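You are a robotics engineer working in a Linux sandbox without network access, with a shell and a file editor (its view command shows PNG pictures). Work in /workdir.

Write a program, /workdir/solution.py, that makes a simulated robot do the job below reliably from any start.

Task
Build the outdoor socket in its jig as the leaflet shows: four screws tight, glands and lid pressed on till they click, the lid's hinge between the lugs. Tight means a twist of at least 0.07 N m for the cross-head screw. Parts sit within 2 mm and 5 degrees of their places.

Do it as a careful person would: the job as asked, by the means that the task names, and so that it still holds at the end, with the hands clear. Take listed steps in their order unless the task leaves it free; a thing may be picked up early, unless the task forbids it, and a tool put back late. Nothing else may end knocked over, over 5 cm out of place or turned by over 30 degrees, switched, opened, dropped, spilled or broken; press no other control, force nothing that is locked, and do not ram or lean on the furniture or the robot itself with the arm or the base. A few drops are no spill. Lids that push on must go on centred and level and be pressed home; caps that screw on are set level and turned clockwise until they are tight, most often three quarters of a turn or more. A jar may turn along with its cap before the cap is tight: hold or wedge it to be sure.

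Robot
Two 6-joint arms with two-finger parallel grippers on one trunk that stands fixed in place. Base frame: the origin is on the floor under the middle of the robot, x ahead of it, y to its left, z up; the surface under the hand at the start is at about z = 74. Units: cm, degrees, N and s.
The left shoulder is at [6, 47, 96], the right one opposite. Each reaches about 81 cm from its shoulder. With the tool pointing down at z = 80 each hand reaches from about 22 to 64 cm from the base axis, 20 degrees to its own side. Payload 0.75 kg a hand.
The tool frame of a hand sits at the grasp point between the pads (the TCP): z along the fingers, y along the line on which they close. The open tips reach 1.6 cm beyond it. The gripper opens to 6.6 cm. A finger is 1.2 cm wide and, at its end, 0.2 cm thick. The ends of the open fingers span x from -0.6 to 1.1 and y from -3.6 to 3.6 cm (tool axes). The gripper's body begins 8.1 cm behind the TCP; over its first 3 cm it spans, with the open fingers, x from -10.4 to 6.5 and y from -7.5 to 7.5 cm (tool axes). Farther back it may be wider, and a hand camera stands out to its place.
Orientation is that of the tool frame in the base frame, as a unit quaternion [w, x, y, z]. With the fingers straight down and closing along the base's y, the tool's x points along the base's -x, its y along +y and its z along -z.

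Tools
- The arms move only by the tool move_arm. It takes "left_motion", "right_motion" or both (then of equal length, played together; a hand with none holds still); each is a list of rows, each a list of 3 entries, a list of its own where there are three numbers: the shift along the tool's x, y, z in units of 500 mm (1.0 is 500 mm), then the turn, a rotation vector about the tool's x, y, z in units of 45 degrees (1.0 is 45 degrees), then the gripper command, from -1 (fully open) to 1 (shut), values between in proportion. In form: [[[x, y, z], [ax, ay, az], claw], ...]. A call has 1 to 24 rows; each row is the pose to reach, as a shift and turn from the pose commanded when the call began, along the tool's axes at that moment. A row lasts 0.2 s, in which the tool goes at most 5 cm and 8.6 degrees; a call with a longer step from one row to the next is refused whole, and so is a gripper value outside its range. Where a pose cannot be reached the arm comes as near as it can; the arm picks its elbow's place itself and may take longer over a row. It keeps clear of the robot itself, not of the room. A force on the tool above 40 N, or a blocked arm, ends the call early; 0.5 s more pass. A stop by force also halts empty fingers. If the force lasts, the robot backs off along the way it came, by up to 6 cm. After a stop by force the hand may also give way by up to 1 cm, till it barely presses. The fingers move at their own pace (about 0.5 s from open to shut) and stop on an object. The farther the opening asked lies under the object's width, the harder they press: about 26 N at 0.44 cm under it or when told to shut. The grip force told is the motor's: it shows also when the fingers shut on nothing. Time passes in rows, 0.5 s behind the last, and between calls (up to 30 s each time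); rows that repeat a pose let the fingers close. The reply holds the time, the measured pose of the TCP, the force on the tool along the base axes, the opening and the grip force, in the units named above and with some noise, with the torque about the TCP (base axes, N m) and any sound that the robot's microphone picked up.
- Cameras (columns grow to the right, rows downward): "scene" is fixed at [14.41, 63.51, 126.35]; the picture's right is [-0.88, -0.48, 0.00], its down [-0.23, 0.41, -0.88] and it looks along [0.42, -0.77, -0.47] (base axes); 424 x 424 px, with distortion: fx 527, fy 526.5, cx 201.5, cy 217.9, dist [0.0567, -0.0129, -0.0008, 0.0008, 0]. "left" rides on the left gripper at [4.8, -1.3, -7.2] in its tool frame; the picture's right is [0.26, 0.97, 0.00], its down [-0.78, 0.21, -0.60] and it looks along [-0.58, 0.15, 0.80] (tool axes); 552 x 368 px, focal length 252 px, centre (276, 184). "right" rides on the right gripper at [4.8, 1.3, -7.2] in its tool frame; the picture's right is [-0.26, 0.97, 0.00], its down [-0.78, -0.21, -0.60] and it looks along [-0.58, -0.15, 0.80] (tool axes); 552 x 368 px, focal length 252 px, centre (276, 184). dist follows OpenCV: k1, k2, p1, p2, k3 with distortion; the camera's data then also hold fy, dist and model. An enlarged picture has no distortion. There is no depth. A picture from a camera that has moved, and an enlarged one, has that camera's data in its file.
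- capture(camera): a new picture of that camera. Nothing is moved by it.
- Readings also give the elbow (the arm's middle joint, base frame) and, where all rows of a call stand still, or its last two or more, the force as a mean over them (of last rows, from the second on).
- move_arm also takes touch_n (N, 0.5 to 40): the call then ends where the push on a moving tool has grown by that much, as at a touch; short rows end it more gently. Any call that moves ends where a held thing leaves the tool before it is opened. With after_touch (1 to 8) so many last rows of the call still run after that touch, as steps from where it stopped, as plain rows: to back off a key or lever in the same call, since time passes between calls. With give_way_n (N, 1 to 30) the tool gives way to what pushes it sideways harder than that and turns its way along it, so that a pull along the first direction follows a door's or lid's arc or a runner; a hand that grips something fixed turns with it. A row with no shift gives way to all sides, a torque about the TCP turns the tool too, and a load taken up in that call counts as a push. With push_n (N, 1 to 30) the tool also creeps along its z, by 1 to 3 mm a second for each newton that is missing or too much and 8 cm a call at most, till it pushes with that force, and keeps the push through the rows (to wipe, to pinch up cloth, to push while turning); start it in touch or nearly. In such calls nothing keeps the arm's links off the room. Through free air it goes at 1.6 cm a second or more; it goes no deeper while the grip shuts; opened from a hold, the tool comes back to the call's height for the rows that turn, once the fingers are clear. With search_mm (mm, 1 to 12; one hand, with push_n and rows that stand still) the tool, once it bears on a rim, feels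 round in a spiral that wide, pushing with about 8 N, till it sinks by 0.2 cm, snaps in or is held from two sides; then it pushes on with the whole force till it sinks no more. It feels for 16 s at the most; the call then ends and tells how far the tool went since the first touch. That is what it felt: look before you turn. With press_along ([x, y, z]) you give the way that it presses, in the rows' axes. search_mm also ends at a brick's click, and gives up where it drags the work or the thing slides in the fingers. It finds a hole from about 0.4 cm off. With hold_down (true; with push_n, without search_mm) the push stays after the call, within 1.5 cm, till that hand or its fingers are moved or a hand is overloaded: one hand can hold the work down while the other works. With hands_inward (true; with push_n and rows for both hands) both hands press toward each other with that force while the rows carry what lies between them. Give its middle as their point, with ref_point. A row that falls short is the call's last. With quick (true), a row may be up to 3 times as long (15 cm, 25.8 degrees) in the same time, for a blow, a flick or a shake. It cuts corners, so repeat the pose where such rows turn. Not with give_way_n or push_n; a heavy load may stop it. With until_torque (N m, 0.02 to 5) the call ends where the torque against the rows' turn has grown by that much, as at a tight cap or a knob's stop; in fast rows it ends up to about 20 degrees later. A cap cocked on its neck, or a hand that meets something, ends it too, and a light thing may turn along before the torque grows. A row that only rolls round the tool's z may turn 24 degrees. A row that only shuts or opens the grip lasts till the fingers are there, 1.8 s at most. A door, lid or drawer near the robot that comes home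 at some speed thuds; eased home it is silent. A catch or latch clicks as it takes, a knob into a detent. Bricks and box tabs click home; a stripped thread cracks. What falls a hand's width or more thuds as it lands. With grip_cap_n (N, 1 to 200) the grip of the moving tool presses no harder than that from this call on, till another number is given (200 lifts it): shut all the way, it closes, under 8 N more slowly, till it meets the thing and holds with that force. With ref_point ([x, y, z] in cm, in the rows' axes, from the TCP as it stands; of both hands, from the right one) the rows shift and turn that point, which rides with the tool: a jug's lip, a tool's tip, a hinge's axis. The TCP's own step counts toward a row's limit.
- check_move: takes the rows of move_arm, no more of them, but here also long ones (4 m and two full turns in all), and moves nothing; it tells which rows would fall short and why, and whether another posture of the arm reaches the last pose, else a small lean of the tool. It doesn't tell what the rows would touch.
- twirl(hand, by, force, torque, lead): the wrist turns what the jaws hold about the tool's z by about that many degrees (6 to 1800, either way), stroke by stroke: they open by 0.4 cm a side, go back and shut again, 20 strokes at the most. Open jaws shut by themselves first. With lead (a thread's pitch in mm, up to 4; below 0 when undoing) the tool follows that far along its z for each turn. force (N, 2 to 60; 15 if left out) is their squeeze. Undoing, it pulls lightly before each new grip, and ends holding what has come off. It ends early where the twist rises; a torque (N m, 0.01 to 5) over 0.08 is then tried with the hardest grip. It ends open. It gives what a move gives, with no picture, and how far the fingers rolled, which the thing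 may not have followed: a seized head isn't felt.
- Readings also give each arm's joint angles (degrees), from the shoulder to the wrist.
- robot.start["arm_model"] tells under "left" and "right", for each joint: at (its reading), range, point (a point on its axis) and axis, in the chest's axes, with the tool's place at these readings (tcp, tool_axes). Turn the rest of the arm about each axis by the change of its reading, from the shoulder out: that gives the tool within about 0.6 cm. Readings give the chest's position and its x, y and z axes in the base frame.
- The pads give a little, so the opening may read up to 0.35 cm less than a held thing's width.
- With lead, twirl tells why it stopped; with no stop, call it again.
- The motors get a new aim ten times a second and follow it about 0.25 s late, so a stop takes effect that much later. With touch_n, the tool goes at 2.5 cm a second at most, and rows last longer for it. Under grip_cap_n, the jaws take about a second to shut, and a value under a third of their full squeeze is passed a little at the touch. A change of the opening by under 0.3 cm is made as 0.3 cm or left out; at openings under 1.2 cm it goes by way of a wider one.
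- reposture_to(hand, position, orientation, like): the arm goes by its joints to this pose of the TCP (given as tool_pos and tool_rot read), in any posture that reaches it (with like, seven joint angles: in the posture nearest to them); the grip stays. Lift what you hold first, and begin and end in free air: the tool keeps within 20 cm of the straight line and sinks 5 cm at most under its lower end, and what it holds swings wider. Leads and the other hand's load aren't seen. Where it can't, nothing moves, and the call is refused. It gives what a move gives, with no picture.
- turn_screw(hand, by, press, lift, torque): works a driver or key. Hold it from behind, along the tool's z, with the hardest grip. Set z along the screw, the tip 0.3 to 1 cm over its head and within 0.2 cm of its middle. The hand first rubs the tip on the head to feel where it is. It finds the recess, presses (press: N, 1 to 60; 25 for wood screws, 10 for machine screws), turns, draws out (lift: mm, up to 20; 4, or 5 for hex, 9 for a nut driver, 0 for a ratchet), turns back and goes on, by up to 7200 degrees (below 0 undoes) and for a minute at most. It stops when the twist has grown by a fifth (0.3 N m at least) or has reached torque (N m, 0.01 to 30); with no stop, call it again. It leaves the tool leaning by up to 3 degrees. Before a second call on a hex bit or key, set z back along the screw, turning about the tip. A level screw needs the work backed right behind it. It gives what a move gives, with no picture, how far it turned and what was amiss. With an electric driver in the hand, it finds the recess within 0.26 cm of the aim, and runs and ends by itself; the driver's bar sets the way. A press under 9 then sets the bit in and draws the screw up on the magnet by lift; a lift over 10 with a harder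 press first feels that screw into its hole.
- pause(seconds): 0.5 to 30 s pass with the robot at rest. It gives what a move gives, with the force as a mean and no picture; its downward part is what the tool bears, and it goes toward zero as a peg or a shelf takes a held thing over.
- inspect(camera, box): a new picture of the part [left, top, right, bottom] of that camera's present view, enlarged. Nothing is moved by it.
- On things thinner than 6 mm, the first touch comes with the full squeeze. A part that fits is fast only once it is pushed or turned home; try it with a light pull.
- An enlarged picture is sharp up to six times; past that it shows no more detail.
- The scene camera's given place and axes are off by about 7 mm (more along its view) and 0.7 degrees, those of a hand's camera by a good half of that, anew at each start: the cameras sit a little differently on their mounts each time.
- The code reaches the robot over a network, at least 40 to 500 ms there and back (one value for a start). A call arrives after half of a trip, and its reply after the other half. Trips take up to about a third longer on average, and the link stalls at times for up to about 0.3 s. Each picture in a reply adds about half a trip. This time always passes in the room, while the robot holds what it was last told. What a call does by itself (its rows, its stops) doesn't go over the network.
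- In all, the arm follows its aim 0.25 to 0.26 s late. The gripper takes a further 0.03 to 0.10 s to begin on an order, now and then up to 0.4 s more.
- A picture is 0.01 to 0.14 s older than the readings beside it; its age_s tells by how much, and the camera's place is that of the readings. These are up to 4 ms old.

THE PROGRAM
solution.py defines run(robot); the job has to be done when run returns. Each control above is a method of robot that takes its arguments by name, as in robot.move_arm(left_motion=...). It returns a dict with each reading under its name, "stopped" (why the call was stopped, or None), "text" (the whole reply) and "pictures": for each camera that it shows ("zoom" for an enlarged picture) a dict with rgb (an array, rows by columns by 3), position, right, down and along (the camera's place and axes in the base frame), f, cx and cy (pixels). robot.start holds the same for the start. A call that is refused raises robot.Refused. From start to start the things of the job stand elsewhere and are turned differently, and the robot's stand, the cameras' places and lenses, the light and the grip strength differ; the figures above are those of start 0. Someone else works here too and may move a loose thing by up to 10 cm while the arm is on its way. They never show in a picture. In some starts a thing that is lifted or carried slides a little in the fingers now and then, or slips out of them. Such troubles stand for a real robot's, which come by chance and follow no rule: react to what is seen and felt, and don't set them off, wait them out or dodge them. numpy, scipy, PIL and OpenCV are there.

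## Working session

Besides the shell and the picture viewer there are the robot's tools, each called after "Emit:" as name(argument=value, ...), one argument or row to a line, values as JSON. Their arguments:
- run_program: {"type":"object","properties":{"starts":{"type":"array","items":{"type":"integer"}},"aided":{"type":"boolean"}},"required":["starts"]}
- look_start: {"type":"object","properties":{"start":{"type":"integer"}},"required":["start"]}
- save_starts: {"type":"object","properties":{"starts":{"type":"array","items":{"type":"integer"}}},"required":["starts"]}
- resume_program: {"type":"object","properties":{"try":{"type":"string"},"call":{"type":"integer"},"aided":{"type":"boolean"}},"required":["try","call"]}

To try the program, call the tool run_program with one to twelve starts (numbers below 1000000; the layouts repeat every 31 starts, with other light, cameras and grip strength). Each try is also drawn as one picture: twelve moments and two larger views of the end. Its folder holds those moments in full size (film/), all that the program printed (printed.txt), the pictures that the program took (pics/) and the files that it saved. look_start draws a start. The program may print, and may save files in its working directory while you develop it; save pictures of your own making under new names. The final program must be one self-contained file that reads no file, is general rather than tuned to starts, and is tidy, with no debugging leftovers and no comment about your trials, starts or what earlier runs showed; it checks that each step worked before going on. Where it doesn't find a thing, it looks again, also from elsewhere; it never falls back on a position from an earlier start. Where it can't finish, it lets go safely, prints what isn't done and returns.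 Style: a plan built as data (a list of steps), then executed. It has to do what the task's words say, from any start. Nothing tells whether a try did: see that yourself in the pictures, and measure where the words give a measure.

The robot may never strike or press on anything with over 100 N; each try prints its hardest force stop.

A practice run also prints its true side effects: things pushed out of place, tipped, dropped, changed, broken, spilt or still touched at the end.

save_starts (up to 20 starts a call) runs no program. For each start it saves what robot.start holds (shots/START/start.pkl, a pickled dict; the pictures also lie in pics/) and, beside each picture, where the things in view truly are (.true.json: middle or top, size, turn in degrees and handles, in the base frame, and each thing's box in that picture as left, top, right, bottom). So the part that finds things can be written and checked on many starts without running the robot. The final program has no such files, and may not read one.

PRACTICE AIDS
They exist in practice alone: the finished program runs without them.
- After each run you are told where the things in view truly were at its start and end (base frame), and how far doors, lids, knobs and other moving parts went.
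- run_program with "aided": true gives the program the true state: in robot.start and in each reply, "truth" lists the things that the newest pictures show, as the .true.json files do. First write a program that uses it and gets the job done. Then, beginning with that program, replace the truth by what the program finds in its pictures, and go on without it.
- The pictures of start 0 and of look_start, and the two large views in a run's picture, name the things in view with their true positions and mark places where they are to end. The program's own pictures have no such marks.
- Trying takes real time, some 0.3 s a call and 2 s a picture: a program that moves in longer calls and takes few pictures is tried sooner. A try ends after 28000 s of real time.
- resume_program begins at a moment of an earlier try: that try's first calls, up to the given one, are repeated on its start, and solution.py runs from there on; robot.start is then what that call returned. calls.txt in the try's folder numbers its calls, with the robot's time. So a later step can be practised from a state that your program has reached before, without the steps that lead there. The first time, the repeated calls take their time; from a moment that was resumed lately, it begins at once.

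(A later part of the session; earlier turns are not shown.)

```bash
grep -n 'levelled\|spun\|\.height\b' src/*.py | cut -c1-170; tail -14 src/85_job.py; sed -i "s/('T', 'fixed', 'height', 'done')/('T', 'fixed', 'height', 'done', 'fallen', 'last_seen')/" dev/tail.py; sed -i 's/if p.pinches: c=b.clearing(p); out+=\(.*\)p.T=pose(c,p.T); continue/if b.carrier(p) is p and k<2: c=b.clearing(p); out+=\1p.T=pose(c-p.middle)@p.T; continue/' dev/t_plan.py; (python3 dev/t_plan.py 28 25 > /tmp/o1.txt 2>&1 &  python3 dev/t_plan.py 3 0 > /tmp/o2.txt 2>&1; wait); cut -c1-230 /tmp/o1.txt /tmp/o2.txt
```

```text
src/10_geom.py:79:def levelled(T, up=Z):
src/60_cell.py:15:        self.name, self.shape, self.height = name, shape, height
src/60_cell.py:43:    def spun(self, T, angles):
src/60_cell.py:49:        return self.spun(T, np.arange(0, (self.period or 1) if abs(T[2, 2]) > 0.9 else 360, step))
src/70_eyes.py:110:            thing.put(levelled(seen(), thing.up))
src/70_eyes.py:120:        fit = self.match(arm, pic, thing, thing.spun(thing.T, yaws), reach, prior)
src/70_eyes.py:179:            body, base = thing.shape.solids[0].points, np.full(grid.size // 2, thing.height)
src/70_eyes.py:208:            upright = angle_between(seen[:3, 2], Z) < 10 and abs(seen[2, 3] - thing.height) < 3.5
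src/70_eyes.py:211:                thing.T = pose(Z * thing.height)
src/70_eyes.py:229:                    thing.T = levelled(pose(self.on_ray(arm, fit.T[:3, 3], height + rest[2, 3]), seen), up)
src/80_hands.py:182:        part.T, part.fallen = levelled(pose(np.r_[part.T[:2, 3], T[2, 3]], part.T), T[2, :3]), True
src/85_job.py:314:        self.driver.T = pose(self.bore.T[:3, 3] - Z * BORE_DEPTH, levelled(self.driver.T))

    def clear_hands(self):
        for arm in self.arms:
            self.park(arm)

    def give_up(self):
        """Puts down what the hands hold and takes them clear."""
        for arm in self.arms:
            with contextlib.suppress(Trouble, self.robot.Refused):
                if arm.held is self.driver:
                    self.stow_driver()
                elif arm.held:
                    self.put_down(arm)
                self.park(arm)
28 box    [1.4] | r L36F z4.30 d0.0 ->(55 -5) z[ 0.6 -0.  -0.8] r2.3 1s
28 termin [0.5] | l L0F z1.17 d0.7 ->(35 0) z[ 0.  0. -1.] r0.5 1s [0.9] | r L25n z1.17 d1.2 ->(55 -5) z[ 0.4  0.  -0.9] r5.4 1s
28 right  [1.6] | r L44n z0.72 d0.0 ->(55 -8) z[-0.   0.7 -0.7] r4.1 3s
28 left g [1.2] | r L30F z0.60 d0.0 ->(35 -0) z[ 0.   0.5 -0.9] r0.8 2s [1.1] | l L30F z0.72 d0.0 ->(55 -2) z[ 0.1 -0.9 -0.5] r3.1 3s
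28 gasket [0.8] | l L0F z-0.15 d0.3 ->(29 -3) z[ 0.  0. -1.] r0.5 1s [0.7] | r L22F z-0.15 d0.5 ->(55 -5) z[ 0.4  0.  -0.9] r3.2 1s
28 insert [1.1] | l L36F z0.75 d0.0 ->(29 -6) z[-0.5 -0.4 -0.8] r0.8 1s [0.8] | r L29F z0.75 d0.0 ->(55 -5) z[ 0.5  0.2 -0.9] r1.3 1s
28 scr1   [1.7] | r L36n z-0.30 d0.4 ->(58 -3) z[ 0.5  0.2 -0.8] r2.6 1s
28 scr2   [1.4] | r L36n z-0.40 d0.4 ->(58 -7) z[ 0.2  0.6 -0.8] r1.6 1s
28 scr3   [1.3] | r L29n z-0.40 d0.4 ->(53 -3) z[ 0.5  0.1 -0.9] r1.6 2s
28 scr4   [1.1] | r L22n z-0.40 d0.4 ->(53 -7) z[ 0.3  0.3 -0.9] r1.0 2s
28 lid    [0.9] | l L22F z0.35 d0.0 ->(35 -6) z[ 0.3 -0.2 -0.9] r0.7 1s [0.7] | r L29F z0.35 d0.0 ->(55 -5) z[ 0.5  0.1 -0.9] r1.6 1s
25 box    [0.7] | l L8F z3.90 d0.0 ->(29 3) z[ 0.   0.1 -1. ] r0.6 1s [1.1] | r L33F z4.30 d0.0 ->(55 -5) z[ 0.5  0.  -0.8] r2.3 1s
25 termin [0.5] | l L0F z1.17 d0.7 ->(29 3) z[ 0.  0. -1.] r0.5 1s [0.9] | r L25n z1.17 d1.2 ->(55 -5) z[ 0.4  0.  -0.9] r5.4 1s
25 right  [1.9] | r L37F z0.84 d0.0 ->(55 -8) z[ 0.2  0.8 -0.6] r3.8 3s
25 left g [1.2] | r L30F z0.60 d0.0 ->(29 -3) z[-0.1  0.5 -0.9] r0.8 2s [1.1] | l L30F z0.72 d0.0 ->(55 -2) z[ 0.1 -0.9 -0.5] r3.1 3s
25 gasket [0.8] | l L0F z-0.15 d0.3 ->(29 -3) z[ 0.  0. -1.] r0.5 1s [0.7] | r L22F z-0.15 d0.5 ->(55 -5) z[ 0.4 -0.  -0.9] r3.2 1s
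25 insert [0.7] | r L29F z0.75 d0.0 ->(55 -5) z[ 0.5  0.2 -0.9] r1.3 1s
25 scr1   [1.7] | r L36n z-0.30 d0.4 ->(58 -3) z[ 0.5  0.2 -0.8] r2.6 1s
25 scr2   [1.4] | r L36n z-0.40 d0.4 ->(58 -7) z[ 0.2  0.6 -0.8] r1.6 1s
25 scr3   [1.3] | r L29n z-0.40 d0.4 ->(53 -3) z[ 0.5  0.1 -0.9] r1.6 2s
25 scr4   [1.1] | r L22n z-0.40 d0.4 ->(53 -7) z[ 0.3  0.3 -0.9] r1.0 2s
25 lid    [2.5] | l L44nR z0.44 d0.0 ->(29 -3) z[-0.5 -0.5 -0.7] r2.3 1s [0.9] | r L36F z0.35 d0.0 ->(55 -5) z[ 0.6  0.  -0.8] r1.4 1s
 3 box    [0.7] | r L22F z3.90 d0.0 ->(55 -10) z[ 0.4  0.  -0.9] r1.5 1s
 3 termin [1.0] | r L12n z1.17 d0.7 ->(55 -10) z[ 0.2 -0.  -1. ] r3.0 1s
 3 right  [2.1] | r L44F z0.84 d0.0 ->(55 -13) z[-0.   0.7 -0.7] r3.3 3s
 3 left g [1.2] | r L30F z0.60 d0.0 ->(29 -3) z[-0.1  0.5 -0.9] r0.8 2s [1.6] | l L37F z0.84 d0.0 ->(55 -7) z[ 0.3 -0.8 -0.5] r3.7 3s
 3 gasket [1.1] | l L15F z-0.15 d0.4 ->(29 0) z[-0.2 -0.2 -1. ] r0.6 1s [0.6] | r L15F z-0.15 d0.4 ->(55 -10) z[ 0.3  0.  -1. ] r2.1 1s
 3 insert FAIL at [65. -5.] rake to [62.  6. 76.] 1s [0.9] | l L36F z0.75 d0.0 ->(29 -6) z[-0.2 -0.5 -0.8] r0.8 2s [0.7] | r L22F z0.75 d0.0 ->(55 -10) z[ 0.4  0.1 -0.9] r1.1 1s
 3 scr1   [1.3] | r L29n z-0.40 d0.4 ->(58 -8) z[ 0.5  0.1 -0.9] r2.1 1s
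 3 scr2   [1.4] | r L36n z-0.40 d0.4 ->(58 -12) z[ 0.1  0.6 -0.8] r1.4 2s
 3 scr3   [1.1] | r L22n z-0.40 d0.4 ->(53 -8) z[ 0.4  0.  -0.9] r1.3 2s
 3 scr4   [1.0] | r L15n z-0.40 d0.4 ->(53 -12) z[ 0.2  0.2 -1. ] r1.0 2s
 3 lid    [0.7] | l L15F z0.35 d0.0 ->(32 0) z[-0.  -0.3 -1. ] r0.6 1s [0.7] | r L22F z0.35 d0.0 ->(55 -10) z[ 0.4  0.  -0.9] r1.3 1s
 0 box    [0.7] | r L22F z3.90 d0.0 ->(50 -5) z[ 0.4  0.  -0.9] r1.5 1s
 0 termin [0.6] | l L0F z1.17 d0.7 ->(32 0) z[ 0.  0. -1.] r0.5 1s [0.7] | r L12n z1.17 d0.7 ->(50 -5) z[ 0.2  0.  -1. ] r2.8 1s
 0 right  [1.9] | r L37F z0.84 d0.0 ->(50 -8) z[ 0.3  0.8 -0.5] r3.4 3s
 0 left g [1.2] | r L30F z0.60 d0.0 ->(29 -3) z[-0.1  0.5 -0.9] r0.8 3s [0.9] | l L30F z0.60 d0.0 ->(50 -2) z[ 0.  -0.9 -0.5] r2.2 3s
 0 gasket [0.8] | l L0F z-0.15 d0.3 ->(35 0) z[ 0.  0. -1.] r0.5 1s [0.6] | r L15F z-0.15 d0.4 ->(50 -5) z[ 0.3  0.  -1. ] r2.1 1s
 0 insert [3.8] | r L29nR z0.85 d0.0 ->(29 -9) z[-0.3  0.3 -0.9] r2.2 2s [0.7] | r L22F z0.75 d0.0 ->(50 -5) z[ 0.4  0.1 -0.9] r1.1 1s
 0 scr1   [1.3] | r L29n z-0.40 d0.4 ->(53 -3) z[ 0.5  0.1 -0.9] r2.1 2s
 0 scr2   [1.1] | r L22n z-0.40 d0.4 ->(53 -7) z[ 0.   0.4 -0.9] r1.4 2s
 0 scr3   [1.4] | r L36n z-0.40 d0.4 ->(48 -3) z[ 0.6  0.  -0.8] r1.3 2s
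 0 scr4   [1.0] | r L8n z-0.40 d0.4 ->(48 -7) z[ 0.1  0.1 -1. ] r1.0 2s
 0 lid    [0.6] | l L8F z0.35 d0.0 ->(29 3) z[-0.   0.1 -1. ] r0.6 1s [0.7] | r L22F z0.35 d0.0 ->(50 -5) z[ 0.4 -0.  -0.9] r1.3 1s
```

```bash
cd /workdir && wc -l src/*.py && cat src/10_geom.py src/20_shape.py src/30_vision.py
```

```text
   100 src/10_geom.py
   144 src/20_shape.py
   223 src/30_vision.py
   125 src/40_parts.py
   294 src/50_arm.py
   334 src/60_cell.py
   278 src/70_eyes.py
   195 src/80_hands.py
   117 src/83_driver.py
   344 src/85_job.py
    20 src/88_plan.py
    21 src/90_run.py
  2195 total
"""Builds the outdoor socket in its jig.

Lengths are in cm and angles in degrees.  Poses are 4x4 matrices.  Every part has a
frame that is parallel to the jig's once the part is in place: x toward the lugs,
y along the glands, z up.
"""
import contextlib
import copy
import functools
import itertools
import math

import cv2
import numpy as np
from scipy.spatial import ConvexHull, cKDTree
from scipy.spatial.transform import Rotation

inv = np.linalg.inv
norm = np.linalg.norm
X, Y, Z = np.eye(3)
TABLE = 74.0
BACK = 70.5          # the hands keep before this line, behind which the leaflet stands
TRUNK = (18.5, 83.5)  # how far the robot's own body comes forward, and up
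CORNERS = [(-1, -1), (-1, 1), (1, 1), (1, -1)]


# ---------------------------------------------------------------- geometry

def rot(vector):
    """Rotation matrix of a rotation vector."""
    return cv2.Rodrigues(np.radians(np.asarray(vector, float)))[0]


def rotvec(R):
    return np.degrees(Rotation.from_matrix(R[:3, :3]).as_rotvec())


def pose(p=(0, 0, 0), R=None):
    T = np.eye(4)
    T[:3, 3] = p
    if R is not None:
        T[:3, :3] = R[:3, :3]
    return T


def turned(vector):
    return pose(R=rot(vector))


def flat(x, y, z, yaw=0.0):
    return pose((x, y, z), rot(Z * yaw))


def apply(T, points):
    return np.asarray(points, float) @ T[:3, :3].T + T[:3, 3]


def unit(v):
    return v / np.maximum(norm(v, axis=-1, keepdims=True), 1e-12)


def wrap(angle, period=360.0):
    return (angle + period / 2) % period - period / 2


def yaw_of(T):
    return np.degrees(np.arctan2(T[1, 0] - T[0, 1], T[0, 0] + T[1, 1]))


def angle_between(a, b):
    return np.degrees(np.arctan2(norm(np.cross(a, b)), a @ b))


def swing(a, b):
    """The smallest rotation that takes direction a to direction b."""
    return rot(unit(np.cross(a, b)) * angle_between(a, b))


def levelled(T, up=Z):
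    """The pose T tipped about its origin till its own direction `up` is the vertical."""
    return pose(T[:3, 3], swing(T[:3, :3] @ up, Z) @ T[:3, :3])


def twist(d):
    """Pose of a six-vector: shift, then rotation vector."""
    return pose(d[:3], rot(d[3:]))


def untwist(T):
    return np.r_[T[:3, 3], rotvec(T)]


def between(A, B, t):
    return A @ twist(untwist(inv(A) @ B) * t)


def pointing(yaw, lean):
    """Tool axes with the fingers down, leaning by `lean` toward the heading `yaw`."""
    return rot(Z * yaw) @ rot(-Y * lean) @ np.diag([-1.0, 1.0, -1.0])


# ---------------------------------------------------------------- shapes

# Where two materials meet, the one that comes first here tells the edge's look:
# weights of log red, green and blue that give a higher sum on its side.
LOOKS = {
    'blue': (-0.7, 0.0, 0.7), 'red': (0.7, -0.7, 0.0), 'yellow': (0.3, 0.3, -0.6), 'brass': (0.7, 0.0, -0.7),
    'hole': (0.0, -0.3, -0.7), 'black': (-0.6, -0.4, 0.0), 'white': (-0.5, 0.0, 1.2),
    'bright': (0.0, 0.3, 0.7), 'slate': (-0.9, -0.2, 0.2), 'steel': (-0.7, 0.0, 1.1),
    'brown': (1.0, -3.0, 1.8), 'wood': (0.0, 0.0, 0.0), 'plain': (0.0, 0.0, 0.0),
}
MATERIAL = {name: i for i, name in enumerate(LOOKS)}
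LOOK = np.array(list(LOOKS.values()), np.float32)


def ring(radius, n=32, at=(0, 0), phase=0.0):
    a = np.radians(phase + np.arange(n) * 360 / n)
    return np.c_[np.cos(a), np.sin(a)] * radius + at


def rounded(hx, hy, r=0.0, at=(0, 0), n=5):
    """Outline of a rectangle with round corners, anticlockwise."""
    out = []
    for k, (sx, sy) in enumerate([(1, 1), (-1, 1), (-1, -1), (1, -1)]):
        a = np.radians(90 * k + np.linspace(0, 90, n if r else 1))
        out.append(np.c_[sx * (hx - r) + r * np.cos(a), sy * (hy - r) + r * np.sin(a)])
    return np.vstack(out) + at


def at_height(outline, z):
    return np.c_[outline, np.full(len(outline), z)]


def prism(outline, z0, z1):
    return np.vstack([at_height(outline, z0), at_height(outline, z1)])


def lathe(profile, n=32, at=(0, 0)):
    return np.vstack([at_height(ring(r, n, at), z) for r, z in profile])


def bevelled(hx, hy, z0, z1, r, at=(0, 0)):
    """A block with all of its edges rounded."""
    out = []
    for a in np.radians([0, 30, 60, 85]):
        cut, rise = r * (1 - np.cos(a)), r * (1 - np.sin(a))
        out.append(prism(rounded(hx - cut, hy - cut, r - cut, at, 4), z0 + rise, z1 - rise))
    return np.vstack(out)


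class Solid:
    """A convex piece of a shape.  `show`: 0 only hides, 1 gives its outline, 2 creases too."""

    def __init__(self, points, material, show=2):
        hull = ConvexHull(points)
        self.points = hull.points[hull.vertices]
        self.material, self.show = MATERIAL[material], show
        eq = hull.equations
        self.planes = eq[np.unique(eq.round(5), axis=0, return_index=True)[1]]
        face, k = np.nonzero(hull.neighbors > np.arange(len(eq))[:, None])
        other = hull.neighbors[face, k]
        bend = np.sum(eq[face, :3] * eq[other, :3], 1)
        keep = bend < 0.99999
        face, k, other = face[keep], k[keep], other[keep]
        self.a = hull.points[hull.simplices[face, (k + 1) % 3]]
        self.b = hull.points[hull.simplices[face, (k + 2) % 3]]
        self.faces = eq[face], eq[other]
        self.sharp = bend[keep] < 0.6

    def moved(self, T):
        return Solid(apply(T, self.points), list(LOOKS)[self.material], self.show)

    def edges(self, eye):
        """Ends of the edges that may show, a direction across each, and its being a crease."""
        one, two = (f[:, :3] @ eye + f[:, 3] > 0 for f in self.faces)
        crease = one & two & self.sharp & (self.show > 1)
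        keep = ((one != two) | crease) & (self.show > 0)
        out = np.where(crease[:, None], self.faces[0][:, :3] - self.faces[1][:, :3],
                       self.faces[0][:, :3] + self.faces[1][:, :3])
        return self.a[keep], self.b[keep], out[keep], crease[keep]


class Mark:
    """A closed outline on a face.  With a depth it is a hole that one sees through."""

    def __init__(self, outline, z, material, frame=None, depth=0.0, inside=True):
        frame = np.eye(4) if frame is None else frame
        self.a = apply(frame, at_height(outline, z))
        self.b = np.roll(self.a, -1, 0)
        self.up = frame[:3, 2]
        self.out = unit(np.cross(self.b - self.a, self.up))
        self.material, self.depth, self.inside = MATERIAL[material], depth, inside

    def moved(self, T):
        mark, R = copy.copy(self), T[:3, :3].T
        mark.a, mark.b, mark.up, mark.out = apply(T, self.a), apply(T, self.b), self.up @ R, self.out @ R
        return mark

    def edges(self, eye):
        """Ends of the edges, the direction away from the material, and how far each is sunk."""
        sight = unit(eye - self.a)
        rise = sight @ self.up
        far_wall = (np.sum(sight * self.out, 1) < 0) * self.depth
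        keep = rise > 0.3
        if self.depth:
            centre = self.a.mean(0)
            shift = (sight / np.maximum(rise, 0.1)[:, None] - self.up) * self.depth
            moved = self.a + np.where(far_wall[:, None] > 0, shift, -shift)
            keep &= norm(moved - centre, axis=1) < norm(self.a - centre, axis=1)
        out = self.out if self.inside else -self.out
        return self.a[keep], self.b[keep], out[keep], far_wall[keep]


class Shape:
    """Convex solids and marks in one frame."""

    def __init__(self, solids, marks=()):
        self.solids, self.marks = list(solids), list(marks)
        self.points = np.vstack([s.points for s in self.solids])
        self.low, self.high = self.points.min(0), self.points.max(0)
        self.centre = (self.low + self.high) / 2
        self.planes = np.vstack([s.planes for s in self.solids]).astype(np.float32)
        self.first = np.cumsum([0] + [len(s.planes) for s in self.solids])[:-1]
        self.materials = np.array([s.material for s in self.solids])
        for s in self.solids:
            for one, two in (s.faces, s.faces[::-1]):
                s.sharp &= self.distance((s.a + s.b) / 2 + 0.03 * one[:, :3] - 0.02 * two[:, :3]) > 0

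    def cast(self, eye, rays):
        """For each ray eye + t * ray: the first t at which it hits, and the material there."""
        height = self.planes[:, :3] @ eye.astype(np.float32) + self.planes[:, 3]
        rate = self.planes[:, :3] @ rays.T.astype(np.float32)
        rate[rate == 0] = 1e-9
        t = -height[:, None] / rate
        enter = np.maximum.reduceat(np.where(rate < 0, t, -np.inf), self.first)
        leave = np.minimum.reduceat(np.where(rate > 0, t, np.inf), self.first)
        enter[(enter >= leave) | (enter < 0)] = np.inf
        return enter.min(0), self.materials[enter.argmin(0)]

    def distance(self, points):
        """How far outside the points are (a lower bound near corners; below 0 inside)."""
        height = self.planes[:, :3] @ points.T.astype(np.float32) + self.planes[:, 3:]
        return np.maximum.reduceat(height, self.first).min(0)


# ---------------------------------------------------------------- vision

class Picture:
    """One picture, with the camera's pose as the robot reads it."""

    def __init__(self, data):
        self.rgb = data['rgb']
        self.f, self.centre = float(data['f']), np.array([data['cx'], data['cy']], float) - 0.5
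        axes = np.c_[data['right'], data['down'], data['along']]
        self.T = pose(data['position'], Rotation.from_matrix(axes).as_matrix())
        self.size = np.array(self.rgb.shape[1::-1])
        self.smooth = cv2.GaussianBlur(self.rgb.astype(np.float32), (0, 0), 0.8)

    def pixels(self, points):
        """Pixels of points that are given in the camera's frame."""
        return points[..., :2] / np.maximum(points[..., 2:], 0.1) * self.f + self.centre

    def rays(self, pixels):
        d = (np.asarray(pixels, float) - self.centre) / self.f
        return np.concatenate([d, np.ones_like(d[..., :1])], -1)

    def holds(self, pixels, margin=3):
        return np.all((pixels >= margin) & (pixels < self.size - 1 - margin), -1)

    def off_bench(self, pixels):
        """Which pixels show the room behind the bench, or its wood at so flat an angle that it glares."""
        d = unit(self.rays(pixels)) @ self.T[:3, :3].T
        far = self.T[0, 3] + d[:, 0] * (self.T[2, 3] - TABLE) / np.maximum(-d[:, 2], 0.01)
        return (d[:, 2] > -0.25) | (far > BACK)

    def colours(self, pixels):
        pixels = pixels.astype(np.float32)
        return cv2.remap(self.smooth, pixels[..., 0], pixels[..., 1], cv2.INTER_LINEAR,
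                         borderMode=cv2.BORDER_REPLICATE)


def cast(scene, rays):
    """Depth, material and number of the shape that each ray of the camera meets."""
    depth = np.full(len(rays), np.inf)
    material = np.full(len(rays), MATERIAL['wood'])
    owner = np.full(len(rays), -1)
    for i, (shape, T) in enumerate(scene):
        back = inv(T)
        d, m = shape.cast(back[:3, 3], rays @ back[:3, :3].T)
        near = d < depth
        depth[near], material[near], owner[near] = d[near], m[near], i
    return depth, material, owner


def along_edges(pic, T, a, b, spacing):
    """Evenly spaced points on the segments a-b, and the segment that each lies on."""
    length = norm(pic.pixels(apply(T, a)) - pic.pixels(apply(T, b)), axis=1)
    length = np.minimum(length, 1500) * (np.minimum(apply(T, a)[:, 2], apply(T, b)[:, 2]) > 1)
    ends = np.cumsum(length)
    s = np.arange(spacing / 2, ends[-1] if len(ends) else 0, spacing)
    i = np.searchsorted(ends, s)
    return b[i] + (a[i] - b[i]) * ((ends[i] - s) / length[i])[:, None], i


class Outline:
    """The edges that a shape at pose T (camera frame) shows among other shapes."""

    def __init__(self, pic, shape, T, others=(), spacing=4.0):
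        eye = inv(T)[:3, 3]
        rows = [np.zeros((0, 14))]
        for piece in shape.solids + shape.marks:
            a, b, out, extra = piece.edges(eye)
            if len(a):
                sunk = extra[:, None] * piece.up if isinstance(piece, Mark) else np.zeros_like(a)
                kind = np.full(len(a), 2) if isinstance(piece, Mark) else extra
                rows.append(np.c_[a, b, out, sunk, kind, np.full(len(a), piece.material)])
        rows = np.vstack(rows)
        top, i = along_edges(pic, T, rows[:, 0:3], rows[:, 3:6], spacing)
        seen = pic.holds(pic.pixels(apply(T, top)))
        top, rows = top[seen], rows[i[seen]]
        self.P, self.D = top - rows[:, 9:12], unit(rows[:, 3:6] - rows[:, 0:3])
        kind, material = rows[:, 12].astype(int), rows[:, 13].astype(int)
        u, n = self.project(pic, T)
        outward = pic.pixels(apply(T, self.P + 0.01 * rows[:, 6:9])) - u
        self.D[np.sum(outward * n, 1) < 0] *= -1
        n = self.project(pic, T)[1]
        C = apply(T, top)
        u, z, count = pic.pixels(C), C[:, 2], len(C)
        scene = [(shape, T)] + list(others)
        depth, met, owner = cast(scene, pic.rays(np.vstack([u - 1.2 * n, u + 1.2 * n])))
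        d_in, d_out, m_in, m_out = depth[:count], depth[count:], met[:count], met[count:]
        slack = 0.03 + 5 * z / pic.f
        grazed = (owner[:count] == 0) & (kind == 0) & (m_in == material)
        free = np.minimum(d_in + 3 * grazed, d_out) > z - slack
        own = (d_in < z + 6 * slack) & (owner[:count] == 0)
        m_in = np.where(kind == 2, material, m_in)
        differs = (m_in != m_out) | (kind == 2)
        mine = (m_in <= m_out) | (kind == 2)
        known = differs & ~(np.isinf(d_out) & pic.off_bench(u) & (kind != 2))
        self.look = np.where(mine[:, None], LOOK[m_in], -LOOK[m_out]) * known[:, None]
        keep = free & ((kind == 2) | own & (differs | (kind == 1) | (d_out > z + 0.25 + slack)))
        dark = (MATERIAL['black'], MATERIAL['slate'])
        keep &= ~(np.isin(m_in, dark) & np.isin(m_out, dark) & (kind != 2))
        keep &= ~((kind == 1) & (m_in != material))
        if others:
            wide = cast(others, pic.rays(np.vstack([u - 5 * n, u + 5 * n])))[0].reshape(2, -1)
            keep &= wide.min(0) > z - 0.6
        self.P, self.D, self.look = self.P[keep], self.D[keep], self.look[keep]
        self.signed = self.look.any(1)

    def project(self, pic, T):
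        """Pixels of the points, and the edges' outward normals there."""
        u = pic.pixels(apply(T, self.P))
        t = unit(pic.pixels(apply(T, self.P + 0.01 * self.D)) - u)
        return u, np.c_[t[:, 1], -t[:, 0]]

    def slopes(self, pic, T, pivot):
        """How far each point moves along its normal per cm and per degree about the pivot."""
        u, n = self.project(pic, T)
        C = apply(T, self.P)
        g = np.c_[n, -np.sum(n * C[:, :2], 1) / C[:, 2]] * (pic.f / C[:, 2:])
        g = g @ T[:3, :3]
        return np.c_[g, np.radians(np.cross(self.P - pivot, g))]

    def search(self, pic, T, reach):
        """Edges of the picture across each point: their offsets and how well they suit."""
        u, n = self.project(pic, T)
        s = np.arange(-reach - 3, reach + 4)
        t = np.c_[-n[:, 1], n[:, 0]]
        line = u[:, None] + s[:, None] * n[:, None]
        c = sum(pic.colours(line + k * t[:, None]) for k in (-1.5, 0, 1.5)) / 3
        step = np.log(c[:, :-4] + 10) - np.log(c[:, 4:] + 10)
        slope = c[:, 1:-3] - c[:, 3:-1]
        plain = np.where(self.signed[:, None], 0.25, 0.6) * norm(step, axis=2) / 1.7
        suits = np.einsum('nsk,nk->ns', step, self.look)
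        suits = np.where(self.signed[:, None], np.maximum(suits, plain * 0.6), plain)
        g = norm(slope, axis=2)
        left, mid, right = g[:, :-2], g[:, 1:-1], g[:, 2:]
        peak = (mid >= left) & (mid > right)
        offset = s[3:-3] + np.where(peak, 0.5 * (left - right) / np.minimum(left - 2 * mid + right, -1e-6), 0)
        suits = suits[:, 1:-1] ** 2
        return u, n, offset, peak * suits / (suits + 0.15 ** 2) * pic.holds(line[:, 3:-3], 1)


class Fit:
    """A pose in the camera's frame, with the share of the outline that the picture bears out."""

    def __init__(self, T, score=0.0, count=0, info=None, evidence=-np.inf):
        self.T, self.score, self.count, self.shown, self.evidence = T, score, count, 1.0, evidence
        self.info = np.zeros((6, 6)) if info is None else info


def spread(across, along, tilt, yaw, up=Z):
    """Prior weights for a pose that is known to so many cm and degrees across and along its own direction `up`."""
    axis = np.outer(up, up)
    return (np.kron(np.diag([across ** -2.0, tilt ** -2.0]), np.eye(3) - axis) +
            np.kron(np.diag([along ** -2.0, yaw ** -2.0]), axis))


def refine(pic, shape, T, others=(), prior=None, mean=None, widths=(5, 2.5, 1.2, 0.8), spacing=4.0):
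    """Moves a pose till the shape's outline lies on the picture's edges."""
    prior = spread(1, 1, 5, 8) if prior is None else prior
    mean = T if mean is None else mean
    fit = Fit(T)
    blur = np.hypot(0.4, 0.008 * pic.f / max(apply(T, shape.centre)[2], 3))
    for width in widths:
        outline = Outline(pic, shape, T, others, spacing)
        if len(outline.P) < 8:
            return Fit(T)
        trust = 60 / (60 + len(outline.P) * spacing / 4) / (blur + 0.3 * width) ** 2
        for _ in range(2):
            _, _, offset, weight = outline.search(pic, T, int(2.5 * width + 2))
            J = outline.slopes(pic, T, np.zeros(3))
            away, d = untwist(inv(mean) @ T), np.zeros(6)
            for _ in range(6):
                near = weight * np.exp(-0.5 * ((offset - (J @ d)[:, None]) / width) ** 2)
                total = near.sum(1)
                w = trust * total / (total + 0.25)
                aim = np.sum(near * offset, 1) / np.maximum(total, 1e-9)
                info = (J.T * w) @ J
                d = np.linalg.solve(info + prior, (J.T * w) @ aim - prior @ away)
            T = T @ twist(d)
        share, borne = np.where(outline.signed, 1.0, 0.3), np.minimum(near.max(1) * 1.3, 1)
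        fit = Fit(T, float(borne @ share / share.sum()), len(J), info, np.sum(borne - 0.35))
    return fit


def sweep(pic, shape, guesses, reach, others=(), grain=2.0, keep=1):
    """Slides each guessed pose across the picture, shrunk by `grain`, by up to `reach` pixels.

    Gives the best ones, each as it looks there and as it was turned in the guess.
    """
    small = cv2.resize(pic.smooth, None, fx=1 / grain, fy=1 / grain, interpolation=cv2.INTER_AREA)
    small = cv2.GaussianBlur(np.log(small + 10), (0, 0), 0.8)
    gx, gy = (cv2.Sobel(small, cv2.CV_32F, *d) / 3 for d in ((1, 0), (0, 1)))
    k = int(np.ceil(reach / grain))
    maps, found = {}, []

    def response(look, sector):
        if (look, sector) not in maps:
            a = sector * np.pi / 8
            g = -(gx * np.cos(a) + gy * np.sin(a)), gx * np.sin(a) - gy * np.cos(a)
            across, along = (v @ np.float32(look) if any(look) else norm(v, axis=2) * 0.35 for v in g)
            v = np.maximum(across - 0.8 * np.abs(along), 0) ** 2
            maps[look, sector] = np.pad(v / (v + 0.12 ** 2), k + 1)
        return maps[look, sector]

    for T in guesses:
        outline = Outline(pic, shape, T, others, 3.0 * grain)
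        if len(outline.P) < 8:
            continue
        u, n = outline.project(pic, T)
        u = np.clip((u + 0.5) / grain, 0, np.array(small.shape[1::-1]) - 1).astype(int) + 1
        sectors = np.round(np.arctan2(n[:, 1], n[:, 0]) * 8 / np.pi).astype(int) % 16
        share = np.where(outline.signed, 1.0, 0.3)
        total = np.zeros((2 * k + 1, 2 * k + 1), np.float32)
        for (i, j), look, sector, w in zip(u, outline.look.tolist(), sectors, share):
            total += w * response(tuple(look), sector)[j:j + 2 * k + 1, i:i + 2 * k + 1]
        centre = apply(T, shape.centre)
        for _ in range(math.ceil(keep / len(guesses))):
            j, i = np.unravel_index(total.argmax(), total.shape)
            ray = pic.rays(pic.pixels(centre) + np.array([i - k, j - k]) * grain)
            slid = pose(R=swing(centre, ray)) @ T
            found.append((total[j, i] / (share.sum() + 5), slid, pose(slid[:3, 3], T)))
            total[max(j - 5, 0):j + 6, max(i - 5, 0):i + 6] = 0
    return [f[1:] for f in sorted(found, key=lambda f: -f[0])[:keep]]
```

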